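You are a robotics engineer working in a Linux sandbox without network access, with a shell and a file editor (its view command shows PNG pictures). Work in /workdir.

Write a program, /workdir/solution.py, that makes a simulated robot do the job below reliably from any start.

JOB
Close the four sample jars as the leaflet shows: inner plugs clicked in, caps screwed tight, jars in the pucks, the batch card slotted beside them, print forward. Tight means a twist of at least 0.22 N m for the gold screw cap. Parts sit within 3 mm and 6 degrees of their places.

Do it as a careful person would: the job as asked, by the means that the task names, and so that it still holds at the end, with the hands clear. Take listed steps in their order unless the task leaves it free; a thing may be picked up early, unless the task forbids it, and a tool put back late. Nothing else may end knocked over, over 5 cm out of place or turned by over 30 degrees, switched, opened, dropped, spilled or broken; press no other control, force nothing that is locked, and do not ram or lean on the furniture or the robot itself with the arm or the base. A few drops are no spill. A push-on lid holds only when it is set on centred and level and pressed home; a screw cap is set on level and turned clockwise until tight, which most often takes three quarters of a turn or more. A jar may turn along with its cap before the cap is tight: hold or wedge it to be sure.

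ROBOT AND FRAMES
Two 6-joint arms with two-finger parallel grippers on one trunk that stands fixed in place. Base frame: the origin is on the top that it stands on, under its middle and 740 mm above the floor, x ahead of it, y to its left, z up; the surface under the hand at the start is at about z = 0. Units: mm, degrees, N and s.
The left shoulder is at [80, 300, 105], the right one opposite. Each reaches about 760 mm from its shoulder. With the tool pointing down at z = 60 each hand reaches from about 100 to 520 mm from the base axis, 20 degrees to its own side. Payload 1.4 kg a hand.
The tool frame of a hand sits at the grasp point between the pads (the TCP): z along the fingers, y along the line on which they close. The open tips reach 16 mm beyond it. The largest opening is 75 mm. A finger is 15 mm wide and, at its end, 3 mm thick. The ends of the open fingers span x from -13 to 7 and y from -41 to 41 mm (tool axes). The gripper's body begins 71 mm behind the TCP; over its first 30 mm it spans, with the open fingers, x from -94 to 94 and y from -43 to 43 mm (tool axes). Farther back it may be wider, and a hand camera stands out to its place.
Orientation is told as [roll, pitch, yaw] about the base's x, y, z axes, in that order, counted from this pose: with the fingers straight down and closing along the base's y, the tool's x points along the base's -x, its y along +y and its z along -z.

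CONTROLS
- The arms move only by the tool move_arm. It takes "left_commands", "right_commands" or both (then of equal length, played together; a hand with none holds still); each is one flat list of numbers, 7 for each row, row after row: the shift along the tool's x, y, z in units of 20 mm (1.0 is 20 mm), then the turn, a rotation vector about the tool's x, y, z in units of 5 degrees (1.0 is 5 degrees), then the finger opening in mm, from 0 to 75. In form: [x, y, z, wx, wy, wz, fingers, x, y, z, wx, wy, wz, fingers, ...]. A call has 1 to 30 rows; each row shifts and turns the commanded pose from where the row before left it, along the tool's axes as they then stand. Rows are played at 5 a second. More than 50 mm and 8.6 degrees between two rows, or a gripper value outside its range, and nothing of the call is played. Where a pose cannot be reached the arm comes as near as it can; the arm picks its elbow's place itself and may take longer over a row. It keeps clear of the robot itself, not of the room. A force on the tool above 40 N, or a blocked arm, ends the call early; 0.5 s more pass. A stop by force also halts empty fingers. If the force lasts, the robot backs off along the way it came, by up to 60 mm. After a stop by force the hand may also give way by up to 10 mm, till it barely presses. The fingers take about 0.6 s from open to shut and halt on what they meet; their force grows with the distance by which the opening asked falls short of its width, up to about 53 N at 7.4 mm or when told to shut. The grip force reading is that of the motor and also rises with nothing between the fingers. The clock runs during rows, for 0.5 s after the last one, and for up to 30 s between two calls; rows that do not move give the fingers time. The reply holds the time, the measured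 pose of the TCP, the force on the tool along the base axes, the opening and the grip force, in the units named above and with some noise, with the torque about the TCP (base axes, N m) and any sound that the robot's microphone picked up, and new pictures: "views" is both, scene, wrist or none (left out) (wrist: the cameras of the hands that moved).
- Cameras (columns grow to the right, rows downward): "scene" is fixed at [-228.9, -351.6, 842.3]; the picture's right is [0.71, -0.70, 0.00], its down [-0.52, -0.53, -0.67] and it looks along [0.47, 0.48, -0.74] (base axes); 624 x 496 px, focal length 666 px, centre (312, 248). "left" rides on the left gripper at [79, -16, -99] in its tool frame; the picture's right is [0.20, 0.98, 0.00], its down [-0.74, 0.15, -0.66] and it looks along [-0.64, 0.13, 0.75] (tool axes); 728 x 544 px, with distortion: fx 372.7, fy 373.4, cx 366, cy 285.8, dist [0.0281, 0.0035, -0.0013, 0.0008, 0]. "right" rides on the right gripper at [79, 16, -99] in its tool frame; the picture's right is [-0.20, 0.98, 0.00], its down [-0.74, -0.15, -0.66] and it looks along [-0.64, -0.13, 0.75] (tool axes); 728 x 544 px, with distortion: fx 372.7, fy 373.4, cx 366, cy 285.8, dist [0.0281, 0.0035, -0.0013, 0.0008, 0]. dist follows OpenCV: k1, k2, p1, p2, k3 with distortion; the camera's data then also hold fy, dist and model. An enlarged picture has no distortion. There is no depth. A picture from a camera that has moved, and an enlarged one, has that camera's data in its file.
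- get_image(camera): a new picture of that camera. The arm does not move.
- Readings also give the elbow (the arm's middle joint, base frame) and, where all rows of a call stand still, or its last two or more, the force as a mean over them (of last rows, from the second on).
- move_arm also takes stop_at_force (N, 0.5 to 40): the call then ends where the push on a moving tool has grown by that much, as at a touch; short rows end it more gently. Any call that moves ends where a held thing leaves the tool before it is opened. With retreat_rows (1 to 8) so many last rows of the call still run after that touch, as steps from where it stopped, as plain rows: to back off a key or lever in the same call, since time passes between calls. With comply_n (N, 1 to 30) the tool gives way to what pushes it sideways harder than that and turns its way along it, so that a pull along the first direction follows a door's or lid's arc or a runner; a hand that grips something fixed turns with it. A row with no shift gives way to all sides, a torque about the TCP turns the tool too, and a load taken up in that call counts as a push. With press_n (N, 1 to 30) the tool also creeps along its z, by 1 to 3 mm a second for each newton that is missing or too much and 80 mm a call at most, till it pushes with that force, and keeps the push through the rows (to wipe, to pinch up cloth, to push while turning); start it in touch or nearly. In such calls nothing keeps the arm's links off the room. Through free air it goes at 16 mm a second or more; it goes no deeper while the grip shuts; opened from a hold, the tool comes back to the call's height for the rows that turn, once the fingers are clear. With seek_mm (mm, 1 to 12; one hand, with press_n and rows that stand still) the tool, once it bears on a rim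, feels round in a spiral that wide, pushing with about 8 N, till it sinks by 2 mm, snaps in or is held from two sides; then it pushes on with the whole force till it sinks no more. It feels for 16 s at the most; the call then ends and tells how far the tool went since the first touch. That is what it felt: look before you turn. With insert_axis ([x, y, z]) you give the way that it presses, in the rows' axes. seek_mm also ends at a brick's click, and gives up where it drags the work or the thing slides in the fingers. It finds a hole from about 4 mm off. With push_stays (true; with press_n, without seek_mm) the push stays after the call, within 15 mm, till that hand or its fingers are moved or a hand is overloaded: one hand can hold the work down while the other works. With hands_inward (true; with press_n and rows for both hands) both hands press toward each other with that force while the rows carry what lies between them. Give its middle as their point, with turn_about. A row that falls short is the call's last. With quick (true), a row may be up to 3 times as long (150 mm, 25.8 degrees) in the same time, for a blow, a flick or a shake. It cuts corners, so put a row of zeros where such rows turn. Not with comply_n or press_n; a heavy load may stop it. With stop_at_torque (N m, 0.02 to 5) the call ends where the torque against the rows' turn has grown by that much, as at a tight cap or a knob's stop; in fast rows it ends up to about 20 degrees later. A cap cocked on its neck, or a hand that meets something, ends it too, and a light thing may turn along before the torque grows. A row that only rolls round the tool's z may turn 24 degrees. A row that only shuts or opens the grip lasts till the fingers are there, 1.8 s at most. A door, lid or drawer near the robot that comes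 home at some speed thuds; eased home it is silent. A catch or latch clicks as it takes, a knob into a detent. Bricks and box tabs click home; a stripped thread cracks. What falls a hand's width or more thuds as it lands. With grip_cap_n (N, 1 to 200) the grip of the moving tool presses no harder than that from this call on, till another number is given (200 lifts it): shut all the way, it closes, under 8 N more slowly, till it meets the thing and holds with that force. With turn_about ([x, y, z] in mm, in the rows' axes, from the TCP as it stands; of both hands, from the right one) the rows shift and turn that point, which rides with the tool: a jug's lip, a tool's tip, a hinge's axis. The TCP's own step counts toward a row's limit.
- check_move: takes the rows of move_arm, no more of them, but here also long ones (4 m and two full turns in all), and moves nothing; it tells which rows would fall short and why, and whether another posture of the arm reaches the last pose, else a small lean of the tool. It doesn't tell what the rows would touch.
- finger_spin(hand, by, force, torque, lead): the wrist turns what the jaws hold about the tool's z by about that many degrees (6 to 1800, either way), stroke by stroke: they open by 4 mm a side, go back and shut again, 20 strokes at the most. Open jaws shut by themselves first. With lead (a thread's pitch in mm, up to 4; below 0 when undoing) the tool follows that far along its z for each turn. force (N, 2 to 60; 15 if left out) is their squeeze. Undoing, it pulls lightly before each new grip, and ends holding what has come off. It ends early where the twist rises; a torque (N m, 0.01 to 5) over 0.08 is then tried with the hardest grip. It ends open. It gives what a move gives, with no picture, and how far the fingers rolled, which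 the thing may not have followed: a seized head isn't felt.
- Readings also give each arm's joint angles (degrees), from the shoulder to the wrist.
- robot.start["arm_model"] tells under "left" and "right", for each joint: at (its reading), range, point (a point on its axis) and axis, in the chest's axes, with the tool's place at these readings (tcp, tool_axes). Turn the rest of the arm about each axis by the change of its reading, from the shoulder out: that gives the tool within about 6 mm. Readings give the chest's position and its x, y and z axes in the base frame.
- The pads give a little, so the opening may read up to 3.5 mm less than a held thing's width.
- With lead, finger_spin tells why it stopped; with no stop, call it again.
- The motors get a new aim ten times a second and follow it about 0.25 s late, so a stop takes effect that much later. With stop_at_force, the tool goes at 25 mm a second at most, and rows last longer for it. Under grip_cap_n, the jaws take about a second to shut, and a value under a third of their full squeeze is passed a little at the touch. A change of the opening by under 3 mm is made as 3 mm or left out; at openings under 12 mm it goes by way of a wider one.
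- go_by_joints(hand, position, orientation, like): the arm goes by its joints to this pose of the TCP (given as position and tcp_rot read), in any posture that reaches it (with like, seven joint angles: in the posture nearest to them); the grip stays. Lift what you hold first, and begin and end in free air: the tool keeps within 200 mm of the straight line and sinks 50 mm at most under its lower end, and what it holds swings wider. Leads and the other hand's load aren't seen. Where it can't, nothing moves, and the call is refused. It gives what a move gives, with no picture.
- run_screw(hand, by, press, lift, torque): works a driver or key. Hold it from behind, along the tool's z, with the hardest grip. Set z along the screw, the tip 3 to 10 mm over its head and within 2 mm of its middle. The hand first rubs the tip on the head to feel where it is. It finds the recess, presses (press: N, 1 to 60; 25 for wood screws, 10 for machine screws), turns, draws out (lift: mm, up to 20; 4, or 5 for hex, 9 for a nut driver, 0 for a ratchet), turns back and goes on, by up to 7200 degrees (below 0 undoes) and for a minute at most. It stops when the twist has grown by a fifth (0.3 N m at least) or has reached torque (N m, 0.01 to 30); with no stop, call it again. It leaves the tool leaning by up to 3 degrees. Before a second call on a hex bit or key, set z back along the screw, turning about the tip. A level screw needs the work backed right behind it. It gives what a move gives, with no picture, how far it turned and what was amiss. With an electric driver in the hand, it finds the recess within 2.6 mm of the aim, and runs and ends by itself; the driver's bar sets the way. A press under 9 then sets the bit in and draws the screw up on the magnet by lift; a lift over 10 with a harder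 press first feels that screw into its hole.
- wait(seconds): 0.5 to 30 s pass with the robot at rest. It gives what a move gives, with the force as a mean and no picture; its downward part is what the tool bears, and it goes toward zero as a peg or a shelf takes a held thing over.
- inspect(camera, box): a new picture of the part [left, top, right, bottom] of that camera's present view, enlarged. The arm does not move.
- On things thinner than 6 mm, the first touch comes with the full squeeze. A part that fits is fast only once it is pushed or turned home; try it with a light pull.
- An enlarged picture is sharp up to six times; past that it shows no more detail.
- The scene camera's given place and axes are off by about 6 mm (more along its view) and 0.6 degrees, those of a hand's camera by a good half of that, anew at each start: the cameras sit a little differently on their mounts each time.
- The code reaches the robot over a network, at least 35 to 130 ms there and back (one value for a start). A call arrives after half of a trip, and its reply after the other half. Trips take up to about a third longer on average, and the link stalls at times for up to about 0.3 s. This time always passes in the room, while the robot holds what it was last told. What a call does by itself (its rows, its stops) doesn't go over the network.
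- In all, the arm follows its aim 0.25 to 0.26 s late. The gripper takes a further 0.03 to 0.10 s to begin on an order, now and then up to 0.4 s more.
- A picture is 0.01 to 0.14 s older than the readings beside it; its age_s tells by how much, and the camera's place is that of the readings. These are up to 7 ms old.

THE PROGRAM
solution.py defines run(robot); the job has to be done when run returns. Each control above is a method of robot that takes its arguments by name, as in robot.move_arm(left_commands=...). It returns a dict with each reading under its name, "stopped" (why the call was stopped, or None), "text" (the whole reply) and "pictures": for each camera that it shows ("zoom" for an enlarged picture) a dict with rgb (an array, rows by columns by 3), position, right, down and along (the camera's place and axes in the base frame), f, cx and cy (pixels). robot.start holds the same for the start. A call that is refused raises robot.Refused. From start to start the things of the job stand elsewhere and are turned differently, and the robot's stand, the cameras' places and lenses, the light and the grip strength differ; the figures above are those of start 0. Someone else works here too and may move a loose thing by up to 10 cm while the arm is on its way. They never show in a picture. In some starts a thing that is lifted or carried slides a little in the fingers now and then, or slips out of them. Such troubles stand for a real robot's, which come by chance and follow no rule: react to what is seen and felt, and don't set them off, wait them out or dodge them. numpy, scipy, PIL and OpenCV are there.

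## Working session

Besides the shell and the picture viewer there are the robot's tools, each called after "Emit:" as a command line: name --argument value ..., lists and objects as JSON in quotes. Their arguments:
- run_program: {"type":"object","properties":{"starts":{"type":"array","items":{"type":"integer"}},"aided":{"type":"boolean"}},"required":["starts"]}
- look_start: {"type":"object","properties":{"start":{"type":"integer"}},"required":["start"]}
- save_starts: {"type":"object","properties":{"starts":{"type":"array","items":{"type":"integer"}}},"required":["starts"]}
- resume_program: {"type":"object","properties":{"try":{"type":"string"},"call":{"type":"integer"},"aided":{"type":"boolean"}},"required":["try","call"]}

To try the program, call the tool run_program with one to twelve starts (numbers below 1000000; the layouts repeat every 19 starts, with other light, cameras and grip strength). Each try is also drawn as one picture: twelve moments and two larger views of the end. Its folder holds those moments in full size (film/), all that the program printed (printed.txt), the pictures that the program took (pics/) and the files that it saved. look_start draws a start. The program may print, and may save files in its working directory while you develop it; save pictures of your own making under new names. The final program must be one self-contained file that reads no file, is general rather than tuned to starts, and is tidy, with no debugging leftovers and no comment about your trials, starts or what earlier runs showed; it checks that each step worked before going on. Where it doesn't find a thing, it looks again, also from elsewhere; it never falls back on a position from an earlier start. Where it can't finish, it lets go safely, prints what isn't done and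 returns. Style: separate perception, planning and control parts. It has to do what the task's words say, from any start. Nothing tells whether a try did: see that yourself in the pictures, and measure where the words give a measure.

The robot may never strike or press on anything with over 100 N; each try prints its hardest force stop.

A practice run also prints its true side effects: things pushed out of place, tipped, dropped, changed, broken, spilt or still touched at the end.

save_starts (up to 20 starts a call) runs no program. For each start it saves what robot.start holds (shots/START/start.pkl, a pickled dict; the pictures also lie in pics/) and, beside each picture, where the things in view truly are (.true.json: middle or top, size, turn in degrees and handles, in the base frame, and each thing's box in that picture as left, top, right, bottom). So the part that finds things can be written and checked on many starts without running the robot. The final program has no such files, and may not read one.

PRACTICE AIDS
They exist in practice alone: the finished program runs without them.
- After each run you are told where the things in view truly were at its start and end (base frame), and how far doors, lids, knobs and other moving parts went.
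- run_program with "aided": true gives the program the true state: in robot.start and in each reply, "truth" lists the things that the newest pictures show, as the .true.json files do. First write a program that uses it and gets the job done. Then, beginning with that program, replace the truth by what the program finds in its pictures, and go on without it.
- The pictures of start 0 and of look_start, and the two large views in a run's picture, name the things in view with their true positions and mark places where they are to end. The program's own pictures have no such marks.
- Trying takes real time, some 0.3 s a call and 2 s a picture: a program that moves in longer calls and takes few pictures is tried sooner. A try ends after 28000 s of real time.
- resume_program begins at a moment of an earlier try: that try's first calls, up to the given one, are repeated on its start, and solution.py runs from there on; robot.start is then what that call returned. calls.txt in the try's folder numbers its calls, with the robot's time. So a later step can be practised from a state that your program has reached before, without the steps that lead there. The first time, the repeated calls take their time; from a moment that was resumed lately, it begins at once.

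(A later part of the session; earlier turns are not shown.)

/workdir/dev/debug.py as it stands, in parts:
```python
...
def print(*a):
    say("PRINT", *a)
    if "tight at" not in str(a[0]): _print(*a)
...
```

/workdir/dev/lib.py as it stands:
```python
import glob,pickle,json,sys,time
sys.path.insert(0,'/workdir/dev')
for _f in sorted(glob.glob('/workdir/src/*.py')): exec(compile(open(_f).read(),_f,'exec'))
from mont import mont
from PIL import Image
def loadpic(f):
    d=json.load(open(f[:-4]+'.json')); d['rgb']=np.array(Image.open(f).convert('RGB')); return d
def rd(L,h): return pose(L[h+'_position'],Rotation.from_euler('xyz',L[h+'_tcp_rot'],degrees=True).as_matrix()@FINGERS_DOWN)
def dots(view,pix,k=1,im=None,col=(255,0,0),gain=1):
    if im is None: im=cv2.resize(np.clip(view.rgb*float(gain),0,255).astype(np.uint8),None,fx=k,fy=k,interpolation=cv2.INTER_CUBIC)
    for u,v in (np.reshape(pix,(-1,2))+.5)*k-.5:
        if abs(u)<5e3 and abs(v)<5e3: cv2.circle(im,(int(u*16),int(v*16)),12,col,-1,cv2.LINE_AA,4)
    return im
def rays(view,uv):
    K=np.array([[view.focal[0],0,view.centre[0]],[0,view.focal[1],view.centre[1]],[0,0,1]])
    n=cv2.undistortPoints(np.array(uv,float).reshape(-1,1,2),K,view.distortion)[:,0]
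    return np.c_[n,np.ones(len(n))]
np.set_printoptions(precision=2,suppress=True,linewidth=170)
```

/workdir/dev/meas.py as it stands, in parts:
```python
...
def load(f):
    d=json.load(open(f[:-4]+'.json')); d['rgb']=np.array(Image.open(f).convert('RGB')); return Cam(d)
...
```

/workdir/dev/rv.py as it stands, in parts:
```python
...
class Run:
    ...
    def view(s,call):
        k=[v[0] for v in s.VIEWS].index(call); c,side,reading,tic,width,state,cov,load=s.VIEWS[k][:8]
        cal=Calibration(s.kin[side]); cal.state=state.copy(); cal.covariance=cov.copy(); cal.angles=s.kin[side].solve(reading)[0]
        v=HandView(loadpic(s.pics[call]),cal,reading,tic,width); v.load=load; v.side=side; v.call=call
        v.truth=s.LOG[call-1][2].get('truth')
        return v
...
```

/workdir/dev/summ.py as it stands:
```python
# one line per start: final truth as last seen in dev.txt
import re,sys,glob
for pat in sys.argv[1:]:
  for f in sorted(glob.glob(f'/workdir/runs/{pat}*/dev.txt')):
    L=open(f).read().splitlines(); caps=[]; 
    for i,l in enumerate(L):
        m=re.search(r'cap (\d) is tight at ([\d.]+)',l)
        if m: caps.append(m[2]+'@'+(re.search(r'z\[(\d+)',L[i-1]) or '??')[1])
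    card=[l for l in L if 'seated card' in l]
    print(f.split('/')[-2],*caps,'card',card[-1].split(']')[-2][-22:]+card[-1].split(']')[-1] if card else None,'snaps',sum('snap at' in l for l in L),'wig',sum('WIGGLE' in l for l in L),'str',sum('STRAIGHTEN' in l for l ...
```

```bash
cd /workdir; python3 dev/summ.py 055; grep -n "" runs/055_start211/dev.txt | sed -n 60,200p | cut -c1-260
```

```text
055_start123 0.34@58 0.37@58 0.32@58 0.37@58 card z[12.0, 82.0t1y-90 snaps 4 wig 2 str 0 rec 1
055_start203 0.33@58 0.29@58 0.31@58 0.35@58 card z[12.0, 82.0t3y-90 snaps 4 wig 1 str 0 rec 2
055_start210 0.40@58 0.38@58 0.32@58 0.30@58 card z[12.0, 82.0t0y-90 snaps 4 wig 1 str 0 rec 1
055_start211 0.29@58 0.29@58 0.39@58 card z[12.0, 82.0t0y-90 snaps 3 wig 1 str 0 rec 8
055_start212 0.39@58 0.29@58 0.39@58 0.46@58 card z[12.0, 82.0t0y-90 snaps 4 wig 1 str 0 rec 1
055_start213 0.33@58 0.35@58 0.43@58 0.40@58 card z[12.0, 82.0t2y-90 snaps 4 wig 1 str 0 rec 2
055_start214 0.30@58 0.33@58 0.30@58 0.38@58 card z[12.0, 82.0t0y-90 snaps 4 wig 0 str 0 rec 0
055_start215 0.40@58 0.38@58 0.37@58 0.39@58 card z[12.0, 82.0t0y-90 snaps 4 wig 0 str 0 rec 0
055_start216 0.40@58 0.43@58 0.37@58 0.37@58 card z[12.0, 82.0t0y-90 snaps 4 wig 0 str 0 rec 0
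055_start217 0.39@58 0.40@58 0.33@58 0.34@58 card z[12.0, 82.0t0y-90 snaps 4 wig 1 str 0 rec 0
055_start49 0.35@58 0.40@58 0.34@58 0.33@58 card z[12.0, 82.0t0y-90 snaps 4 wig 0 str 0 rec 0
055_start59 0.35@58 0.36@58 0.37@58 0.38@58 card z[12.0, 82.0t0y-90 snaps 4 wig 0 str 0 rec 0
60:[287 #169] == the plug of puck 1 real 542
61:[295 #171] PLAN left plug [263.8 192.4  20. ] -> [419.5 153.1  66.5] merit 13.2 lean 12 grip [-3.5  0.  20.8] heading 0 
62:[301 #173]   confirm plug True 0.97/136 R0.75/178 [264.  192.4  20. ] moved [ 0.2 -0.   0. ] dz 0.5 T[263, 200]z[20.0, 27.0]t0y-90
63:[303 #175]   confirm plug True 0.86/119 R0.70/96 [263.7 192.4  20. ] moved [-0.3  0.   0. ] dz 0.6 T[263, 200]z[20.0, 27.0]t0y-90
64:[311 #181]   grip w 43.2 8.9
65:[311 #181]   tips at 2.0
66:[315 #185]   held 0.80/98 [-0.2 -0.7  0.6  0.1 -0.2 -0. ] R0.79/133 w 43.2 at [417.3 150.1  91.8] t1 T[418, 163]z[88.0, 95.0]t0y-84
67:[317 #187]   held 0.83/101 [-0.1  0.   0.1  0.1  0.1  0. ] R0.74/119 w 43.2 at [417.9 151.3  81. ] t0 T[419, 164]z[77.0, 84.0]t0y-84
68:[322 #192]   down [0.2 0.7 2.5 0.1 0.1 0.1] [0.7, 0.4, 1.2]
69:[327 #196]   stand_over plug left lean 12 stroke 0.0 merit 14.0
70:[327 #197]   seated plug 0.91/126 R0.82/146 [ 0.6  0.1  1.3 -0.1 -0.4  0. ] T[421, 166]z[67.0, 74.0]t0y-84
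71:[342 #204]    * heard: snap
72:[342 #204]   snap at [2.9, -0.9, 27.9] [1.0, -0.3, 0.0]
73:[345 #205] == the plug of puck 2 real 592
74:[345 #206] PLAN left plug [265.2 258.9  20. ] -> [416.6  69.2  66.5] merit 12.7 lean 12 grip [-3.5  0.  20.8] heading 15 
75:[350 #208]   confirm plug True 0.91/128 R0.94/89 [266.  258.4  20. ] moved [ 0.7 -0.5  0. ] dz 0.6 T[263, 266]z[20.0, 27.0]t0y-90
76:[352 #210]   confirm plug True 0.91/127 R0.91/48 [266.  258.1  20. ] moved [-0.  -0.3  0. ] dz 0.6 T[263, 266]z[20.0, 27.0]t0y-90
77:[357 #214]   grip w 43.2 13.4
78:[357 #214]   tips at 3.0
79:[363 #218]   held 0.77/95 [-0.2 -0.3  0.8  0.2 -0.2 -0. ] R0.79/169 w 43.2 at [418.5  71.6  91.2] t1 T[422, 84]z[87.0, 95.0]t1y-126
80:[364 #220]   held 0.80/99 [-0.1 -0.   0.1  0.   0.1  0. ] R0.75/161 w 43.2 at [416.8  70.2  79.3] t0 T[421, 83]z[75.0, 83.0]t0y-126
81:[368 #224]   down [ 0.9  0.   3.4  0.  -0.2  0.1] [0.2, 0.5, 0.8]
82:[374 #228]   stand_over plug left lean 12 stroke 0.0 merit 14.0
83:[374 #229]   seated plug 0.35/48 R0.77/191 None 
84:[376 #232]   seated plug 0.43/60 R0.82/275 None 
85:[380 #235]   seated plug 0.44/61 R0.86/140 None 
86:[386 #238]   seated plug 0.45/62 R0.77/157 None 
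87:[390 #241]  strangers ['[505.  45.   4.]t0q0.77S T[509, 61]z[0.0, 7.0]t0y-154', '[505.  45.   3.]t0q0.77S T[509, 61]z[0.0, 7.0]t0y-154', '[505.  45.   3.]t0q0.77S T[509, 61]z[0.0, 7.0]t0y-154', '[505.  45.   3.]t0q0.77S T[509, 61]z[0.0, 7.0]t0y-154', '[503.
88:[390 #241] searched plug missing 0 [200. 261.  24.]t0 [198. 194.  24.]t0 [505.  45.   3.]t0 [0]
89:[390 #241] PRINT the plug of puck 2: the plug is not to be seen at its place
90:[390 #241]   RECOVER
91:[396 #244] PLAN left plug [197.6 194.5  20. ] -> [416.6  69.2  66.5] merit 12.1 lean 12 grip [-3.5  0.  20.8] heading -45 
92:[403 #246]   confirm plug True 1.00/140 R0.77/140 [197.8 194.7  20. ] moved [0.2 0.2 0. ] dz 0.4 T[197, 200]z[20.0, 27.0]t0y-90
93:[405 #248]   confirm plug True 0.88/123 R0.84/59 [197.8 194.3  20. ] moved [ 0.1 -0.4  0. ] dz 0.5 T[197, 200]z[20.0, 27.0]t0y-90
94:[413 #255]   grip w 42.8 15.8
95:[413 #255]   tips at 2.4
96:[419 #259]   held 0.77/95 [-0.4 -0.8  0.4  0.3 -0.  -0. ] R0.78/177 w 42.8 at [414.7  66.6  94.3] t0 T[418, 79]z[91.0, 98.0]t0y-41
97:[420 #261]   held 0.82/101 [-0.1 -0.   0.1 -0.   0.   0. ] R0.75/161 w 42.8 at [414.9  69.1  79.1] t0 T[419, 82]z[75.0, 83.0]t1y-40
98:[425 #266]   down [ 0.3 -0.   1.4 -0.1 -0.   0.2] [1.8, -0.6, 2.5]
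99:[430 #270]   stand_over plug left lean 12 stroke 0.0 merit 14.0
100:[430 #271]   seated plug 0.91/127 R0.76/180 [ 0.4 -0.4  0.9  0.1 -0.5 -0. ] T[420, 82]z[67.0, 74.0]t0y-40
101:[446 #278]    * heard: snap
102:[446 #278]   snap at [1.3, -1.1, 26.7] [0.3, 0.1, 0.8]
103:[449 #279] == the plug of puck 3 real 697
104:[449 #280] PLAN left plug [199.8 260.6  20. ] -> [413.7 -14.8  66.5] merit 11.5 lean 12 grip [-3.5  0.  20.8] heading 30 
105:[455 #282]   confirm plug True 0.91/127 R0.91/74 [200.3 260.6  20. ] moved [0.6 0.1 0. ] dz 0.7 T[197, 266]z[20.0, 27.0]t0y-90
106:[457 #284]   confirm plug True 0.94/131 r0.90/26 [199.9 260.3  20. ] moved [-0.5 -0.3  0. ] dz 0.8 T[197, 266]z[20.0, 27.0]t0y-90
107:[466 #292]   grip w 43.2 12.6
108:[466 #292]   tips at 2.8
109:[474 #296]   held 0.82/102 [-0.3 -0.   0.6  0.6 -0.5  0. ] R0.80/191 w 43.2 at [414.5 -11.2  91.5] t1 T[421, 2]z[88.0, 95.0]t1y-145
110:[475 #298]   held 0.81/101 [-0.1 -0.1  0.1 -0.4  0.1 -0. ] R0.70/163 w 43.2 at [411.6 -12.   75.9] t1 T[418, 1]z[72.0, 80.0]t1y-146
111:[482 #306]   down [-0.3 -1.5  1.8 -0.1 -0.2 -0.3] [2.0, -1.2, 1.3]
112:[499 #312]   stand_over plug right lean 19 stroke 0.0 merit 14.0
113:[499 #313]   seated plug 0.95/131 R0.89/162 [-0.1  0.3  0.7  0.1 -0.4 -0. ] T[420, -2]z[67.0, 74.0]t0y-147
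114:[513 #317]    * heard: snap
115:[513 #317]   snap at [0.7, 0.3, 0.9] [-2.1, -1.4, 28.7]
116:[516 #318] == the plug of puck 4 real 746
117:[522 #320] PLAN left plug [504.5  44.8   0. ] -> [410.8 -98.7  66.5] merit 5.2 lean 33 grip [-7.4  0.  20.4] heading -75 
118:[530 #323] PRINT the plug of puck 4: something is in the way of the left hand
119:[530 #323]   RECOVER
120:[532 #324]    * left hand out of reach, approached as far as the arm can: row 1 (row 1: the arm can't take that pose from this posture; short by 0.0 mm and 8.0 degrees)
121:[532 #325] PLAN left plug [504.5  44.8   0. ] -> [410.8 -98.7  66.5] merit 5.1 lean 26 grip [-6.2  0.  20.8] heading -75 
122:[536 #328] PRINT the plug of puck 4: something is in the way of the left hand
123:[536 #328]   RECOVER
124:[538 #331] PLAN left plug [504.5  44.8   0. ] -> [410.8 -98.7  66.5] merit 5.0 lean 40 grip [-8.5  0.  19.8] heading -75 
125:[542 #335]   confirm plug True 0.93/124 R0.76/133 [504.   45.4   0. ] moved [-0.5  0.6  0. ] dz -0.3 T[509, 61]z[0.0, 7.0]t0y-154
126:[544 #337]   confirm plug True 0.73/102 R0.61/92 [504.8  45.5   0. ] moved [0.7 0.1 0. ] dz -0.2 T[509, 61]z[0.0, 7.0]t0y-154
127:[567 #358] PRINT the plug of puck 4: the fingers shut to 0.3 mm, which is no plug
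128:[567 #358]   RECOVER
129:[571 #361] PLAN left plug [504.8  45.5   0. ] -> [410.8 -98.7  66.5] merit 4.9 lean 26 grip [-6.2  0.  20.8] heading -90 
130:[574 #363] PRINT the plug of puck 4: something is in the way of the left hand
131:[574 #363]   RECOVER
132:[577 #366] REFUSED left plug [504.8  45.5   0. ] -> [410.8 -98.7  66.5] merit 3.9 lean 33 grip [-7.4  0.  20.4] heading -90 left hand would fall short: row 3 (row 3: joint 4 at its end (1 is at the shoulder); short by 4.0 mm and 2.0 degrees; another postur
133:[577 #367] PLAN left plug [504.8  45.5   0. ] -> [410.8 -98.7  66.5] merit 3.7 lean 33 grip [-7.4  0.  20.4] heading 30 
134:[583 #369] PRINT the plug of puck 4: something is in the way of the left hand
135:[583 #369]   RECOVER
136:[586 #372] PLAN left plug [504.8  45.5   0. ] -> [410.8 -98.7  66.5] merit 3.9 lean 33 grip [-7.4  0.  20.4] heading -90 
137:[593 #375] PRINT the plug of puck 4: something is in the way of the left hand
138:[593 #375]   RECOVER
139:[596 #377] == the cap of puck 1 real 793
140:[596 #378] PLAN left cap [ 301.6 -205.6    0. ] -> [419.5 153.1  57.5] merit 9.0 lean 26 grip [-6.2  0.  22.9] heading 0 
141:[603 #382] PRINT the cap of puck 1: something is in the way of the left hand
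142:[603 #382]   RECOVER
143:[606 #385] PLAN left cap [ 301.6 -205.6    0. ] -> [419.5 153.1  57.5] merit 8.8 lean 26 grip [-6.2  0.  22.9] heading -15 
144:[608 #387]   confirm cap True 0.83/114 R0.84/96 [ 302.6 -206.1    0. ] moved [ 1.  -0.5  0. ] dz -0.8 T[315, -196]z[0.0, 21.0]t0y-86
145:[610 #389]   confirm cap True 0.76/103 R0.78/73 [ 302.3 -205.7    0. ] moved [-0.3  0.4  0. ] dz -0.6 T[315, -196]z[0.0, 21.0]t0y-86
146:[618 #396]   grip w 54.7 34.0
147:[618 #396]   tips at 5.5
148:[624 #400]   held 0.65/106 [ 0.2  0.2 -0.6 -0.4 -1.  -0. ] R0.71/67 w 54.7 at [417.3 153.7 101.8] t0 T[418, 167]z[91.0, 112.0]t0y1
149:[625 #402]   held 0.65/105 [-0.1 -0.1  0.  -0.1  0.1 -0. ] r0.68/67 w 54.7 at [418.3 154.4  92.4] t0 T[419, 167]z[82.0, 104.0]t1y1
150:[633 #410]   down [ 0.5 -0.3  3.1 -0.1 -0.1  0.3] [-0.3, 0.6, 1.7]
151:[638 #413]   turn 60 F7
152:[646 #417]   stand_over cap left lean 30 stroke 104.0 merit 14.0
153:[646 #418]   seated cap 0.89/121 r0.68/40 [ 0.2  0.3  2.4  0.4 -0.2 -0. ] T[421, 167]z[60.0, 81.0]t0y-58
154:[663 #436]   feel F0 twist 0.08
155:[669 #440]   grip w 55.1 58.8
156:[676 #443]   turn 104 F14
157:[683 #447]   grip w 54.7 58.6
158:[689 #450]   turn 104 F14
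159:[695 #453]   grip w 54.7 59.4
160:[702 #456]   turn 104 F14
161:[710 #462]   grip w 54.7 58.7
162:[727 #477]   feel F36 twist 0.32
163:[734 #481]   grip w 54.7 58.6
164:[751 #496]   feel F36 twist 0.36
165:[757 #499]   grip w 54.7 59.1
166:[775 #514]   feel F38 twist 0.36
167:[782 #518]   grip w 54.4 58.7
168:[793 #526]   feel F38 twist 0.37
169:[795 #529]   seated cap 0.86/117 R0.73/102 [-0.3  0.3  0.3 -0.1 -0.   0. ] T[421, 166]z[58.0, 79.0]t0y-3
170:[795 #529] PRINT cap 1 is tight at 0.29 N m
171:[795 #529] == the cap of puck 2 real 1015
172:[802 #531] PLAN right cap [ 121.5 -143.4    0. ] -> [416.6  69.2  57.5] merit 9.1 lean 33 grip [-7.4  0.  22.5] heading -45 
173:[812 #534]   confirm cap True 0.80/109 R0.62/150 [ 120.9 -144.6    0. ] moved [-0.6 -1.2  0. ] dz 1.4 T[132, -141]z[0.0, 21.0]t0y79
174:[814 #536]   confirm cap True 0.68/92 R0.65/128 [ 121.  -144.2    0. ] moved [0.1 0.4 0. ] dz 0.1 T[132, -141]z[0.0, 21.0]t0y79
175:[821 #543]   grip w 55.1 34.6
176:[821 #543]   tips at 5.0
177:[828 #547]   held 0.85/139 [ 0.6 -0.2  0.2 -0.4 -0.8 -0. ] r0.68/57 w 55.1 at [415.4  69.1 104.3] t1 T[419, 81]z[93.0, 115.0]t1y131
178:[830 #549]   held 0.82/134 [-0.   0.1  0.   0.1 -0.1 -0. ] r0.67/46 w 55.1 at [414.4  68.8  91.6] t0 T[418, 80]z[80.0, 103.0]t1y131
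179:[838 #557]   down [ 1.3 -0.6  2.9  0.1 -0.5  0. ] [0.7, 0.7, 1.8]
180:[843 #560]   turn 60 F7
181:[860 #565]   stand_over cap left lean 30 stroke 104.0 merit 13.1
182:[860 #566]   seated cap 0.85/115 R0.74/142 [-0.2  0.7  2.4 -0.2 -0.3 -0. ] T[420, 83]z[60.0, 81.0]t0y71
183:[877 #584]   feel F0 twist 0.05
184:[883 #588]   grip w 54.4 59.2
185:[890 #591]   turn 104 F14
186:[897 #595]   grip w 54.7 59.5
187:[904 #598]   turn 104 F14
188:[910 #601]   grip w 54.7 58.8
189:[916 #604]   turn 104 F14
190:[923 #607]   grip w 54.7 58.9
191:[935 #617]   feel F36 twist 0.34
192:[938 #620]   seated cap 0.75/102 R0.84/95 [ 0.2  0.9  0.1 -0.6 -0.6  0. ] T[420, 83]z[58.0, 79.0]t0y59
193:[938 #620] PRINT cap 2 is tight at 0.29 N m
194:[938 #620] == the cap of puck 3 real 1160
195:[944 #622] PLAN right cap [ 200.7 -213.     0. ] -> [413.7 -14.8  57.5] merit 11.4 lean 19 grip [-4.9  0.  23. ] heading -30 
196:[951 #624]   confirm cap True 0.86/117 R0.81/156 [ 199.9 -213.     0. ] moved [-0.8 -0.   0. ] dz 0.8 T[214, -207]z[0.0, 21.0]t0y-88
197:[953 #626]   confirm cap True 0.84/114 R0.66/94 [ 200.2 -213.1    0. ] moved [ 0.3 -0.1  0. ] dz 0.8 T[214, -207]z[0.0, 21.0]t0y-88
198:[959 #632]   grip w 55.1 33.9
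199:[959 #632]   tips at 4.6
200:[966 #636]   held 0.72/118 [ 0.6 -0.8  0.3  0.  -0.3  0. ] R0.75/74 w 55.1 at [416.4 -17.5 102.5] t0 T[423, -5]z[92.0, 113.0]t0y-21
```

```bash
cd /workdir && cat dev/showlog.py; python3 dev/showlog.py 055_start211 left 214 232 2>&1 | cut -c1-240; ls runs/055_start211 | head -50; sed -n 80,101p dev/debug.py
```

```text
# usage: showlog.py run side first last
from lib import *
d=glob.glob(f'/workdir/runs/{sys.argv[1]}*')[0]; side=sys.argv[2]
LOG=pickle.load(open(d+'/log.pkl','rb'))[1]
for n in range(int(sys.argv[3]),int(sys.argv[4])+1):
    c,a,r=LOG[n-1]
    if c!='move_arm': print(n,c,r['text'][:150] if c=='check_move' else ''); continue
    s='left' if 'left_commands' in a else 'right'
    rows=np.array(a[s+'_commands']).reshape(-1,7); R=rd(r,s)[:3,:3]
    print(n,s[0],f"t{r['t']:.1f} rows{len(rows)} d",R@rows[:,:3].sum(0)*20,'rot',rows[:,3:6].sum(0)*5,'f',rows[-1,6],'| pos',r[s+'_position'],'F',r[s+'_force'],'w',r[s+'_width'],r[s+'_finger_force'],r['stopped'] or '')
214 l t357.4 rows2 d [0. 0. 0.] rot [0. 0. 0.] f 0.0 | pos [262.7, 260.6, 47.8] F [-1.1, -0.9, -0.6] w 43.2 13.4 
215 l t358.3 rows2 d [ 0.06 -0.   10.14] rot [ 0.01 -0.01 -0.01] f 0.0 | pos [261.3, 259.7, 55.9] F [1.3, -0.1, 0.2] w 43.2 13.7 
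216 check_move every row is in reach
217 l t362.9 rows18 d [  85.21 -238.13   59.75] rot [ 9.93 -0.25 35.  ] f 0.0 | pos [418.7, 69.2, 116.0] F [-0.7, 0.6, 0.4] w 43.2 12.9 
218 get_image 
219 l t364.4 rows2 d [ -0.02  -1.36 -12.93] rot [ 0.4   0.08 -0.07] f 0.0 | pos [417.2, 67.6, 103.9] F [-0.3, 0.1, 0.5] w 43.2 13.3 
220 get_image 
221 l t365.8 rows1 d [-0.01 -0.04 -2.5 ] rot [ 0.06 -0.05  0.03] f 0.0 | pos [417.4, 67.3, 101.6] F [0.2, 0.2, 1.6] w 43.2 13.7 
222 l t366.6 rows1 d [-0.13 -0.32  0.58] rot [ 0.29 -0.    0.13] f 0.0 | pos [416.7, 66.3, 101.4] F [-1.6, 1.0, -0.9] w 43.2 13.7 
223 l t367.3 rows1 d [0.25 0.23 0.68] rot [ 0.04 -0.    0.03] f 0.0 | pos [417.4, 66.9, 101.9] F [-1.8, 0.8, -1.2] w 43.2 13.3 
224 l t368.5 rows3 d [ 0.07 -0.04 -7.  ] rot [-0.01 -0.   -0.  ] f 0.0 | pos [417.9, 66.3, 98.1] F [0.2, 0.5, 0.8] w 43.2 13.1 
225 l t369.5 rows2 d [0. 0. 0.] rot [0. 0. 0.] f 46.7 | pos [418.0, 65.3, 95.8] F [-2.0, 0.9, -1.3] w 47.3 0.1 
226 l t370.7 rows2 d [0. 0. 0.] rot [0. 0. 0.] f 60.0 | pos [417.6, 65.2, 95.4] F [0.8, -0.4, 0.0] w 60.2 0.1 
227 l t372.1 rows4 d [ 0.05 -0.85 44.73] rot [ 0.2  -0.09  0.14] f 60.0 | pos [417.6, 64.1, 139.7] F [1.3, -0.2, 0.7] w 60.2 0.1 
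228 l t373.5 rows4 d [ 3.77 -1.2   4.16] rot [-0.28 -0.03 -0.  ] f 60.0 | pos [420.7, 63.4, 144.0] F [-2.3, 0.9, -0.8] w 60.2 0.1 
229 get_image 
230 check_move every row is in reach
231 l t376.2 rows6 d [-24.22  16.25  56.92] rot [-0.06  0.06 -0.11] f 75.0 | pos [395.9, 79.3, 198.7] F [-0.9, 0.7, -1.1] w 75.1 0.1 
232 get_image 
calls.txt
dev.txt
film
film.png
log.pkl
o0085_seated_jar.jpg
o0113_seated_jar.jpg
o0142_seated_jar.jpg
o0157_held.jpg
o0169_seated_jar.jpg
o0197_seated_plug.jpg
o0229_seated_plug.jpg
o0232_seated_plug.jpg
o0235_seated_plug.jpg
o0238_seated_plug.jpg
o0271_seated_plug.jpg
o0313_seated_plug.jpg
o0400_held.jpg
o0402_held.jpg
o0418_seated_cap.jpg
o0529_seated_cap.jpg
o0566_seated_cap.jpg
o0620_seated_cap.jpg
o0654_seated_cap.jpg
o0702_seated_cap.jpg
o0705_confirm.jpg
o0707_confirm.jpg
o0717_held.jpg
o0719_held.jpg
o0740_seated_card.jpg
pics
printed.txt
solution.py
wrap(Job, "feel_twist", lambda r, j, arm, st, angles, force, *a: say(f"  feel F{np.linalg.norm(force):.0f} twist {r:.2f}"))
wrap(Hands, "wiggle_down", before=lambda *a: say("  WIGGLE"))
wrap(Job, "straighten_plug", before=lambda *a: say("  STRAIGHTEN"))
wrap(Job, "stand_over", lambda r, j, kind, *a, **k: say("  stand_over", kind.name, r[0].side, f"lean {lean_of(r[1].grip):.0f} stroke {r[2]} merit {r[1].merit:.1f}"))
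wrap(Link, "heard", lambda r, l, *a: say("  snap at", l.latest["left_force"], l.latest["right_force"]) if r else 0)
SNAPS = {}
def snapshot(j):
    sc = j.scene
    return copy.deepcopy(dict(
        arms=[dict(state=a.calibration.state, covariance=a.calibration.covariance, angles=a.calibration.angles, aim=a.aim, opening=a.opening, parked=a.parked, tool_in_camera=a.tool_in_camera,
                   load=a.load and (a.load.kind.name, a.load.in_tool, a.load.origin)) for a in j.hands.arms],
        rack=sc.rack, things=[(t.kind.name, t.pose, t.quality) for t in sc.things], seated=[(k.name, i) for k, i in sc.seated], emptied=sc.emptied,
        latest={k: v for k, v in j.link.latest.items() if k not in ("pictures", "truth")}))
def _attempt(j, what, *a):
    say("==", what, f"real {_time.time() - _t0:.0f}"); SNAPS[_calls[0]] = (what, snapshot(j))
wrap(Job, "attempt", before=_attempt)
wrap(Hands, "recover", before=lambda h: say("  RECOVER"))
_run = run
def run(robot):
    try: _run(robot)
    except Exception: say(traceback.format_exc()); raise
    finally:
```

```bash
cd /workdir && ls runs/055_start211/pics | sed -n 20,45p; python3 - <<'EOF'
import pickle,glob,cv2,numpy as np
d='/workdir/runs/055_start211'
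LOG=pickle.load(open(d+'/log.pkl','rb'))[1]
for n in (218,220,229,232,235,238,241):
    c,a,r=LOG[n-1]
    print(n,c,[(t['name'][-4:],[round(x,1) for x in t['centre']],t['tilt'],round(t['yaw'])) for t in r.get('truth',[]) if 'plug' in t['name'] and 'board' not in t['name'] or ('jar' in t['name'] and abs(t['centre'][1]-83)<20)])
EOF
cat dev/rv.py
```

```text
031_left.png
035_left.json
035_left.png
039_left.json
039_left.png
042_left.json
042_left.png
046_left.json
046_left.png
050_left.json
050_left.png
056_right.json
056_right.png
060_right.json
060_right.png
064_right.json
064_right.png
068_right.json
068_right.png
072_right.json
072_right.png
075_right.json
075_right.png
081_left.json
081_left.png
084_left.json
218 get_image [(' jar', [419.0, 82.0, 51.0], 0, 127), ('plug', [197.0, 266.0, 24.0], 0, -90), ('plug', [197.0, 200.0, 24.0], 0, -90), ('plug', [422.0, 84.0, 91.0], 1, -126), ('plug', [421.0, 166.0, 70.0], 0, -84)]
220 get_image [(' jar', [419.0, 82.0, 51.0], 0, 127), ('plug', [197.0, 266.0, 24.0], 0, -90), ('plug', [197.0, 200.0, 24.0], 0, -90), ('plug', [421.0, 83.0, 79.0], 0, -126), ('plug', [421.0, 166.0, 70.0], 0, -84)]
229 get_image [(' jar', [419.0, 82.0, 51.0], 0, 127), ('plug', [197.0, 266.0, 24.0], 0, -90), ('plug', [197.0, 200.0, 24.0], 0, -90), ('plug', [509.0, 61.0, 4.0], 0, -154), ('plug', [421.0, 166.0, 70.0], 0, -84)]
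232 get_image [(' jar', [419.0, 82.0, 51.0], 0, 127), ('plug', [197.0, 266.0, 24.0], 0, -90), ('plug', [197.0, 200.0, 24.0], 0, -90), ('plug', [509.0, 61.0, 4.0], 0, -154), ('plug', [421.0, 166.0, 70.0], 0, -84)]
235 get_image [(' jar', [419.0, 82.0, 51.0], 0, 127), ('plug', [197.0, 266.0, 24.0], 0, -90), ('plug', [197.0, 200.0, 24.0], 0, -90), ('plug', [509.0, 61.0, 4.0], 0, -154), ('plug', [421.0, 166.0, 70.0], 0, -84)]
238 get_image [(' jar', [419.0, 82.0, 51.0], 0, 127), ('plug', [197.0, 266.0, 24.0], 0, -90), ('plug', [197.0, 200.0, 24.0], 0, -90), ('plug', [509.0, 61.0, 4.0], 0, -154), ('plug', [421.0, 166.0, 70.0], 0, -84)]
241 get_image [(' jar', [419.0, 82.0, 51.0], 0, 127), ('plug', [197.0, 266.0, 24.0], 0, -90), ('plug', [197.0, 200.0, 24.0], 0, -90), ('plug', [509.0, 61.0, 4.0], 0, -154), ('plug', [421.0, 166.0, 70.0], 0, -84)]
# replay helper: rebuild the views of a run
from lib import *
class Run:
    def __init__(s,run):
        s.dir=glob.glob(f'/workdir/runs/{run}*')[0]+'/'
        s.start,s.LOG,s.VIEWS=pickle.load(open(s.dir+'log.pkl','rb'))[:3]
        pics=[p for p in sorted(glob.glob(s.dir+'pics/*.png'),key=lambda p:int(p.split('/')[-1].split('_')[0])) if not p.split('/')[-1].startswith('000')]
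        s.pics=dict(zip([n+1 for n,l in enumerate(s.LOG) if l[0]=='get_image'],pics))
        s.kin={h:Kinematics(s.start,h) for h in('left','right')}
    def view(s,call):
        k=[v[0] for v in s.VIEWS].index(call); c,side,reading,tic,width,state,cov,load=s.VIEWS[k][:8]
        cal=Calibration(s.kin[side]); cal.state=state.copy(); cal.covariance=cov.copy(); cal.angles=s.kin[side].solve(reading)[0]
        v=HandView(loadpic(s.pics[call]),cal,reading,tic,width); v.load=load; v.side=side; v.call=call
        v.truth=s.LOG[call-1][2].get('truth')
        return v
    def best(s,point,after,before=9999,n=1):
        out=[]
        for V in s.VIEWS:
            if after<=V[0]<=before and V[7] is None:
                v=s.view(V[0]); p=v.project(np.array(point,float))
                if v.shows(p,border=40): out.append((np.linalg.norm(v.pose[:3,3]-point),v))
        return [v for _,v in sorted(out,key=lambda a:a[0])[:n]]
def crop(v,point,half=45,size=300):
    p=v.project(np.array(point,float)); d=np.linalg.norm(v.pose[:3,3]-point); h=half*373/d
    M=np.float32([[size/2/h,0,size/2-p[0]*size/2/h],[0,size/2/h,size/2-p[1]*size/2/h]])
    return cv2.warpAffine(v.rgb,M,(size,size),flags=cv2.INTER_CUBIC)
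```

```bash
cd /workdir/dev && cat > t14.py <<'EOF'
from rv import *
R=Run('055_start211')
ims=[cv2.resize(R.view(c).rgb,None,fx=1,fy=1) for c in (220,229,241,337)]
im=np.vstack([np.hstack(ims[:2]),np.hstack(ims[2:])])
cv2.imwrite('/workdir/v/a.png',im[...,::-1])
for n in range(219,229): 
    c,a,r=R.LOG[n-1]
    print(n,c,[l for l in r['text'].splitlines() if not l.startswith(('t:','left_','right_','chest','truth'))])
EOF
python3 t14.py; cd ..; python3 dev/showlog.py 055_start211 left 319 382 2>&1 | cut -c1-220
```

```text
219 move_arm ["left joints allow a turn about the tool's z of: [120.0, -120.0]"]
220 get_image ['taken']
221 move_arm ["left joints allow a turn about the tool's z of: [120.0, -120.0]"]
222 move_arm ["left joints allow a turn about the tool's z of: [120.0, -120.0]"]
223 move_arm ["left joints allow a turn about the tool's z of: [120.0, -120.0]"]
224 move_arm ["left joints allow a turn about the tool's z of: [120.0, -120.0]"]
225 move_arm ["left joints allow a turn about the tool's z of: [120.0, -120.0]"]
226 move_arm ["left joints allow a turn about the tool's z of: [120.0, -120.0]"]
227 move_arm ["left joints allow a turn about the tool's z of: [120.0, -120.0]"]
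228 move_arm ["left joints allow a turn about the tool's z of: [120.0, -120.0]"]
319 r t522.1 rows27 d [-498.86 -164.73   88.4 ] rot [17.92  8.04 81.94] f 0.0 | pos [228.7, -427.3, 166.6] F [1.4, -0.2, 0.1] w 0.0 45.7 
320 check_move every row is in reach
321 l t528.0 rows25 d [-319.06 -481.63  -10.96] rot [ 53.8 -21.4 139.9] f 60.0 | pos [529.6, 44.6, 111.2] F [-9.3, 2.2, -4.3] w 60.2 0.1 
322 l t528.8 rows1 d [-10.11   4.99  -3.92] rot [ 2.43  0.48 -1.48] f 60.0 | pos [536.8, 42.5, 113.7] F [-9.3, 1.9, -5.6] w 60.2 0.0 
323 l t529.6 rows1 d [ 9.85 -4.86  4.67] rot [-2.43 -0.48  1.48] f 60.0 | pos [539.5, 40.7, 116.5] F [-9.2, 3.0, -3.2] w 60.2 0.0 
324 l t531.8 rows2 d [0. 0. 0.] rot [0. 0. 0.] f 72.2 | pos [541.9, 41.4, 119.3] F [-2.4, 1.1, -0.4] w 72.4 0.0 
325 check_move every row is in reach
326 l t534.0 rows5 d [-31.61   7.26  -8.36] rot [ 6.62  7.35 -3.1 ] f 60.0 | pos [479.3, 62.5, 95.2] F [1.4, 0.1, 0.7] w 60.2 0.0 
327 l t534.8 rows1 d [17.35 -6.2   5.62] rot [-0.09  0.11  0.04] f 60.0 | pos [494.8, 56.0, 94.1] F [-6.9, 2.9, -3.1] w 60.2 0.1 
328 l t535.6 rows1 d [-17.29   6.2   -5.82] rot [ 0.09 -0.11 -0.04] f 60.0 | pos [479.8, 61.5, 94.6] F [3.4, -0.7, 1.4] w 60.2 0.0 
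329 l t536.7 rows2 d [0. 0. 0.] rot [0. 0. 0.] f 72.2 | pos [481.9, 61.9, 94.8] F [0.0, 0.8, 0.2] w 72.4 0.0 
330 l t538.1 rows4 d [ 2.09  0.68 40.39] rot [-0.3   0.08  0.19] f 72.2 | pos [483.1, 62.6, 134.5] F [-2.6, 1.0, -1.0] w 72.4 0.0 
331 check_move every row is in reach
332 l t540.6 rows7 d [ 27.96  -5.78 -31.9 ] rot [  0.89 -12.9   -1.3 ] f 60.0 | pos [516.8, 55.6, 102.9] F [-4.2, 0.8, -1.0] w 60.2 0.0 
333 l t541.4 rows1 d [-3.25  0.3   0.48] rot [ 0.45 -0.06 -0.33] f 60.0 | pos [514.4, 55.0, 102.5] F [-0.3, -0.6, -0.5] w 60.2 0.1 
334 l t542.1 rows1 d [-1.93  0.62  0.7 ] rot [ 0.22 -0.08 -0.2 ] f 60.0 | pos [511.2, 57.2, 102.1] F [-7.8, 1.6, -3.5] w 60.2 0.0 
335 get_image 
336 l t544.2 rows4 d [  0.45   0.27 -63.52] rot [-0.36 -0.13 -0.05] f 60.0 | pos [508.3, 56.5, 41.4] F [-1.6, 0.1, 1.5] w 60.2 0.0 
337 get_image 
338 l t545.5 rows1 d [ 2.56  0.29 -1.3 ] rot [-0.32  0.08  0.15] f 60.0 | pos [507.4, 56.8, 40.5] F [-5.4, 0.3, -0.6] w 60.2 0.0 
339 l t546.3 rows1 d [ 3.07  0.13 -0.79] rot [-0.41  0.01  0.23] f 60.0 | pos [508.4, 56.6, 40.7] F [-3.8, 0.2, 0.6] w 60.2 0.1 
340 l t547.1 rows1 d [ 2.52  0.23 -0.89] rot [-0.3   0.01  0.23] f 60.0 | pos [509.8, 56.5, 40.2] F [-7.9, 0.9, -0.6] w 60.2 0.0 
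341 l t547.9 rows1 d [ 1.75  0.29 -0.63] rot [-0.08  0.08  0.11] f 60.0 | pos [511.7, 56.3, 40.9] F [-3.7, 0.7, 0.9] w 60.2 0.0 
342 l t548.8 rows1 d [ 0.71  0.39 -1.01] rot [-0.01  0.09  0.07] f 60.0 | pos [512.9, 56.8, 41.5] F [2.8, -1.5, 2.6] w 60.2 0.1 
343 l t549.6 rows1 d [ 0.04  0.12 -1.35] rot [-0.02  0.12 -0.14] f 60.0 | pos [513.3, 57.1, 40.9] F [-2.2, -0.2, 2.2] w 60.2 0.2 
344 l t550.6 rows2 d [ -0.23  -0.26 -10.14] rot [0.06 0.02 0.01] f 60.0 | pos [514.4, 55.5, 33.7] F [2.4, -2.0, 4.2] w 60.2 0.0 
345 l t551.8 rows2 d [0. 0. 0.] rot [0. 0. 0.] f 56.0 | pos [513.6, 56.9, 29.6] F [-2.5, 0.2, 0.7] w 57.1 0.0 
346 l t552.5 rows1 d [-0.6   0.01 -0.4 ] rot [ 0.07  0.04 -0.24] f 56.0 | pos [514.5, 56.6, 30.3] F [7.1, -2.2, 3.0] w 57.1 0.1 
347 l t553.5 rows2 d [0. 0. 0.] rot [0. 0. 0.] f 60.0 | pos [513.7, 56.7, 29.3] F [-1.2, -0.1, 1.6] w 60.2 0.0 
348 l t554.3 rows1 d [-0.65  0.12 -0.23] rot [ 0.08  0.06 -0.02] f 60.0 | pos [513.8, 56.6, 29.5] F [1.6, 0.3, 3.1] w 60.2 0.0 
349 l t555.3 rows2 d [0. 0. 0.] rot [0. 0. 0.] f 56.0 | pos [513.4, 57.3, 27.5] F [-0.3, -0.3, 0.5] w 57.1 0.0 
350 l t556.1 rows1 d [-0.49 -0.21  0.76] rot [0.12 0.06 0.02] f 56.0 | pos [512.8, 57.1, 26.4] F [1.2, -0.3, 2.3] w 57.1 0.1 
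351 l t557.1 rows2 d [0. 0. 0.] rot [0. 0. 0.] f 60.0 | pos [511.6, 57.8, 25.5] F [-2.4, 1.3, -0.3] w 60.2 0.0 
352 l t557.9 rows1 d [ 0.5  -0.49  1.86] rot [-0.14  0.04  0.1 ] f 60.0 | pos [511.7, 57.4, 25.7] F [0.2, -0.4, 0.7] w 60.2 0.1 
353 l t559.0 rows2 d [0. 0. 0.] rot [0. 0. 0.] f 56.0 | pos [511.6, 57.6, 25.6] F [-1.4, 0.2, 0.2] w 57.1 0.1 
354 l t559.8 rows1 d [ 0.49 -0.37  1.81] rot [-0.11 -0.09  0.25] f 56.0 | pos [512.0, 57.9, 25.7] F [-0.6, -0.2, -0.1] w 57.1 0.1 
355 l t560.8 rows2 d [0. 0. 0.] rot [0. 0. 0.] f 60.0 | pos [511.9, 57.7, 26.3] F [-0.9, 0.4, -0.6] w 59.8 0.0 
356 l t561.6 rows1 d [ 0.34 -0.43  1.42] rot [ 0.01 -0.07  0.12] f 60.0 | pos [511.8, 57.5, 26.5] F [-0.6, 0.5, -0.8] w 60.2 0.0 
357 l t566.0 rows2 d [0. 0. 0.] rot [0. 0. 0.] f 0.0 | pos [514.3, 58.2, 28.8] F [1.2, -0.6, 0.0] w 0.3 0.0 
358 l t567.4 rows2 d [0. 0. 0.] rot [0. 0. 0.] f 60.0 | pos [514.5, 58.3, 28.8] F [0.2, 0.3, 0.8] w 59.8 0.1 
359 l t568.5 rows2 d [0. 0. 0.] rot [0. 0. 0.] f 71.8 | pos [513.5, 58.1, 29.2] F [0.3, -0.6, 1.5] w 71.7 0.1 
360 l t571.1 rows10 d [ -7.57   4.25 106.07] rot [-2.36 -0.35  2.02] f 71.8 | pos [521.8, 57.7, 133.9] F [-1.0, 0.4, -1.0] w 71.7 0.0 
361 check_move every row is in reach
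362 l t573.7 rows7 d [  1.27  -7.98 -30.16] rot [ 6.44 11.71 14.61] f 60.0 | pos [547.3, 38.3, 123.3] F [-8.8, 1.9, -4.3] w 59.8 0.0 
363 l t574.5 rows1 d [0. 0. 0.] rot [0. 0. 0.] f 60.0 | pos [548.5, 38.0, 124.2] F [-9.0, 3.1, -4.9] w 59.8 0.0 
364 l t575.6 rows2 d [0. 0. 0.] rot [0. 0. 0.] f 71.8 | pos [543.2, 40.5, 111.9] F [2.1, -2.1, -0.4] w 71.7 0.0 
365 l t577.0 rows4 d [-5.26  2.64 17.03] rot [-1.86  0.11  0.83] f 71.8 | pos [532.0, 44.8, 126.3] F [-8.9, 3.0, -4.6] w 71.7 0.0 
366 check_move left hand would fall short: row 3 (row 3: joint 4 at its end (1 is at the shoulder); short by 4.0 mm and 2.0 degrees; another posture of the arm reach
367 check_move every row is in reach
368 l t582.6 rows21 d [-20.   -54.34 -16.63] rot [ -29.75    7.48 -117.11] f 60.0 | pos [462.6, 62.9, 97.6] F [1.2, -1.0, 0.1] w 59.8 0.0 
369 l t583.4 rows1 d [0. 0. 0.] rot [0. 0. 0.] f 60.0 | pos [462.6, 62.9, 97.6] F [2.0, -0.2, 0.4] w 59.8 0.2 
370 l t584.6 rows2 d [0. 0. 0.] rot [0. 0. 0.] f 71.8 | pos [462.8, 63.3, 97.5] F [-0.8, -0.7, -0.4] w 71.7 0.0 
371 l t586.0 rows4 d [-0.19  1.1  39.46] rot [-0.05  0.   -0.08] f 71.8 | pos [463.4, 64.1, 142.2] F [-0.7, 0.6, -0.5] w 71.7 0.0 
372 check_move every row is in reach
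373 l t591.6 rows22 d [ 34.79 -53.95 -16.13] rot [ 37.21 -14.54 114.85] f 60.0 | pos [531.8, 46.2, 111.6] F [-5.9, 2.0, -3.9] w 61.2 0.1 
374 l t592.4 rows1 d [-10.25   3.99  -3.79] rot [ 2.47 -0.39 -1.56] f 60.0 | pos [537.4, 41.8, 116.7] F [-1.2, -1.2, -2.6] w 61.2 0.0 
375 l t593.2 rows1 d [10.16 -3.9   4.13] rot [-2.47  0.39  1.56] f 60.0 | pos [535.4, 44.2, 111.1] F [2.5, -1.3, 0.3] w 61.2 0.1 
376 l t594.4 rows2 d [0. 0. 0.] rot [0. 0. 0.] f 73.2 | pos [535.5, 44.6, 111.0] F [-0.9, 0.4, -1.2] w 73.1 0.1 
377 l t595.8 rows4 d [-2.66  1.73 27.66] rot [-2.53  0.16  1.58] f 73.2 | pos [546.7, 40.5, 148.2] F [-4.4, 0.2, -4.0] w 73.1 0.1 
378 check_move every row is in reach
379 l t601.0 rows18 d [ -66.74 -308.88   27.15] rot [-10.66   7.03 -57.92] f 72.0 | pos [282.0, -209.8, 135.3] F [0.8, -0.1, 0.0] w 73.1 0.1 
380 l t601.8 rows1 d [ 9.99 -3.38 -9.21] rot [-1.53 -1.52  1.14] f 72.0 | pos [287.6, -211.2, 113.5] F [-3.1, 7.2, -2.9] w 73.1 0.0 
381 l t602.5 rows1 d [ 6.58 -2.74  2.85] rot [-0.69 -1.71  0.57] f 72.0 | pos [295.7, -214.1, 118.3] F [-0.3, -2.3, 1.1] w 73.1 0.0 
382 l t603.3 rows1 d [-15.92   5.9    7.95] rot [ 2.21  3.23 -1.73] f 72.0 | pos [282.8, -207.8, 132.7] F [-1.6, 6.2, -2.3] w 73.1 0.1 
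```

View /workdir/v/a.png

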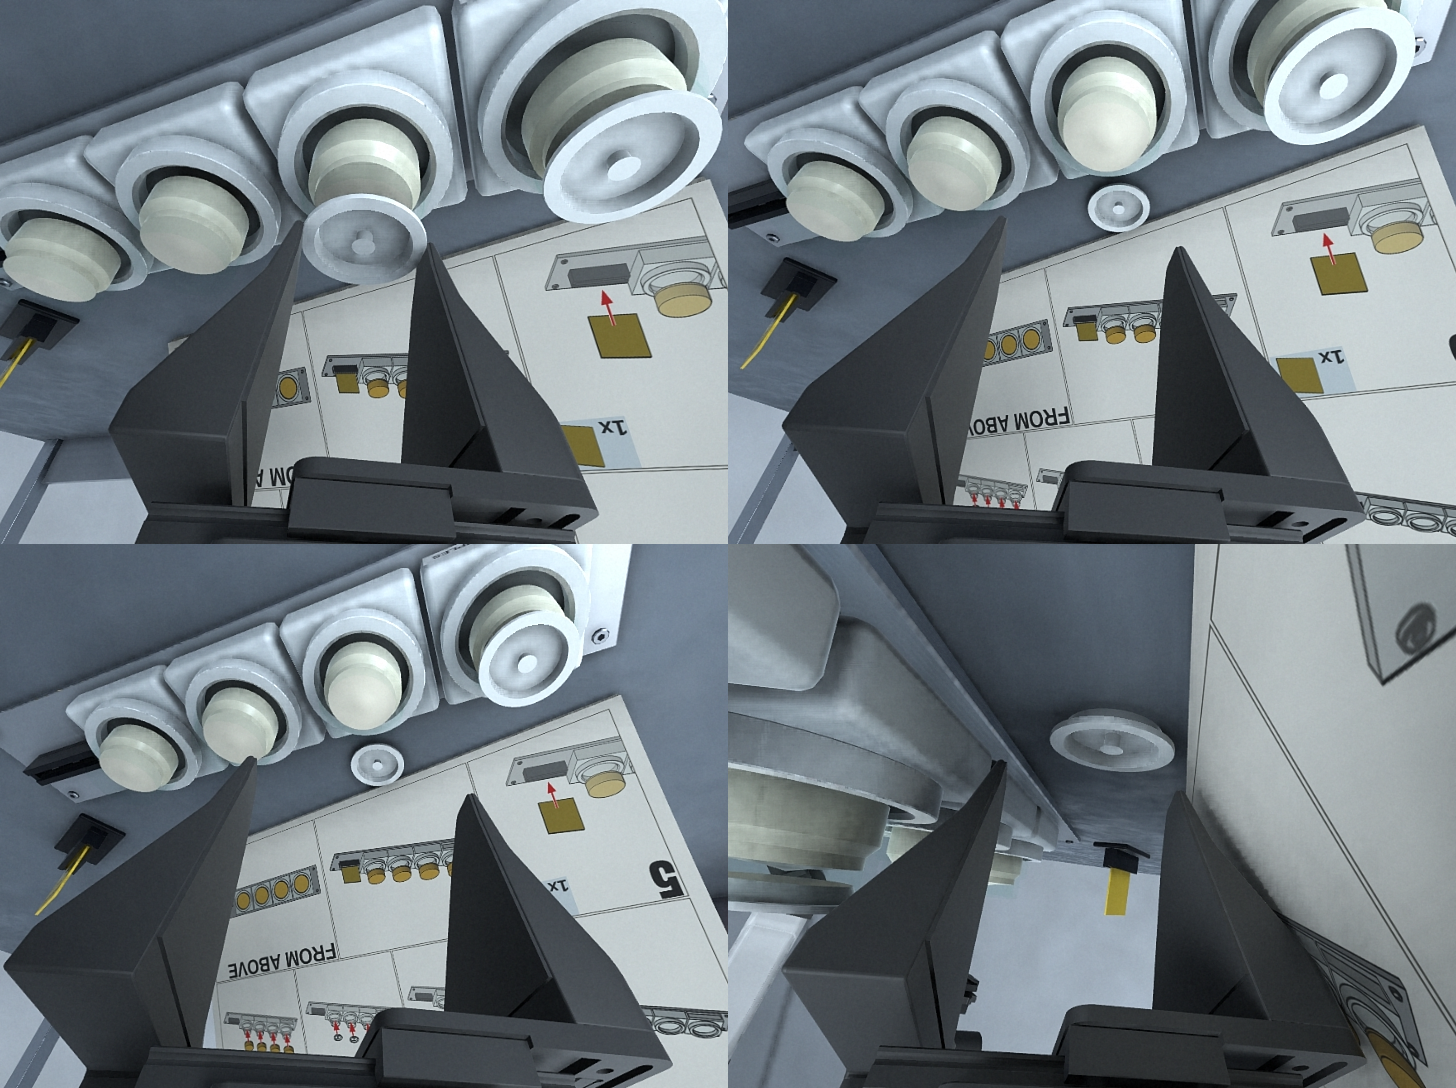

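```bash
cd /workdir && cp solution.py /tmp/sol_055.py && sed -n 220,230p runs/055_start211/calls.txt | cut -c1-200; cat > solution.py <<'EOF'
def run(robot):
    def show(tag, r):
        p = robot.get_image(camera="left")
        print(tag, r["left_position"], r["left_width"], r["left_finger_force"], [(t["centre"], t["tilt"], t["yaw"]) for t in p["truth"] if "inner plug" in t["name"] and t["centre"][0] > 350 and t["centre"][1] < 130])
    r = robot.move_arm(left_commands=[0,0,0,0,0,0,46.7]*2); show("eased", r)
    r = robot.move_arm(left_commands=[0,0,0,0,0,0,60]*2); show("open", r)
    r = robot.move_arm(left_commands=[0.116,0,-0.55,0,0,0,60]*4); show("up", r)
EOF
```

```text
220 364.5 s get_image
221 365.8 s move_arm
222 366.6 s move_arm
223 367.3 s move_arm
224 368.5 s move_arm
225 369.5 s move_arm
226 370.7 s move_arm
227 372.1 s move_arm
228 373.5 s move_arm
229 373.6 s get_image
230 374.4 s check_move
```

Emit:
resume_program --try "055_start211" --call 224 --aided true

```text
start 211: the program ran to its end; ended at 372 s after 6 calls; force stops 0; side effects: none; picture: runs/056_start211/film.png
truly, at the start (base frame, mm): sample jar middle [216.0, 106.0, 21.0], turned -51.0 degrees; sample jar middle [311.0, 50.0, 21.0], turned 144.0 degrees; sample jar middle [167.0, -12.0, 21.0], turned 117.0 degrees; sample jar middle [277.0, -41.0, 21.0], turned 13.0 degrees; batch card middle [516.0, -274.0, 47.0], turned -67.0 degrees; white inner plug middle [197.0, 266.0, 24.0], turned -90.0 degrees; gold screw cap middle [132.0, -141.0, 11.0], turned 79.0 degrees; white inner plug middle [197.0, 200.0, 24.0], turned -90.0 degrees; gold screw cap middle [165.0, -323.0, 11.0], turned -157.0 degrees; white inner plug middle [263.0, 266.0, 24.0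], turned -90.0 degrees; gold screw cap middle [315.0, -196.0, 11.0], turned -86.0 degrees; white inner plug middle [263.0, 200.0, 24.0], turned -90.0 degrees; gold screw cap middle [214.0, -207.0, 11.0], turned -88.0 degrees; card stand middle [516.0, -274.0, 14.0], turned -67.0 degrees; plug board middle [230.0, 233.0, 10.0], turned -90.0 degrees; leaflet middle [632.0, 48.0, 133.0], turned -81.0 degrees
truly, at the end (base frame, mm): sample jar middle [421.0, 166.0, 51.0], turned -51.0 degrees; sample jar middle [420.0, -86.0, 51.0], turned 150.0 degrees; sample jar middle [419.0, 82.0, 51.0], turned 127.0 degrees; sample jar middle [420.0, -2.0, 51.0], turned 31.0 degrees; batch card middle [516.0, -274.0, 47.0], turned -67.0 degrees; gold screw cap middle [132.0, -141.0, 11.0], turned 79.0 degrees; white inner plug middle [197.0, 200.0, 24.0], turned -90.0 degrees; gold screw cap middle [165.0, -323.0, 11.0], turned -157.0 degrees; white inner plug middle [502.0, 87.0, 4.0], turned -127.0 degrees; gold screw cap middle [315.0, -196.0, 11.0], turned -86.0 degrees; white inner plug middle [421.0, 166.0, 70.0], turned -84.0 degrees; gold screw cap middle [214.0, -207.0, 11.0], turned -88.0 degrees; leaflet middle [632.0, 48.0, 133.0], turned -81.0 degrees; plug board middle [230.0, 233.0, 10.0], turned -90.0 degrees; card stand middle [516.0, -274.0, 14.0], turned -67.0 degrees
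eased [418.4, 65.5, 95.8] 47.3 0.1 [([502.0, 87.0, 4.0], 0, -127.0)]
open [417.6, 66.1, 94.2] 60.2 0.1 [([502.0, 87.0, 4.0], 0, -127.0)]
up [398.5, 77.8, 130.3] 60.2 0.1 [([502.0, 87.0, 4.0], 0, -127.0)]
```

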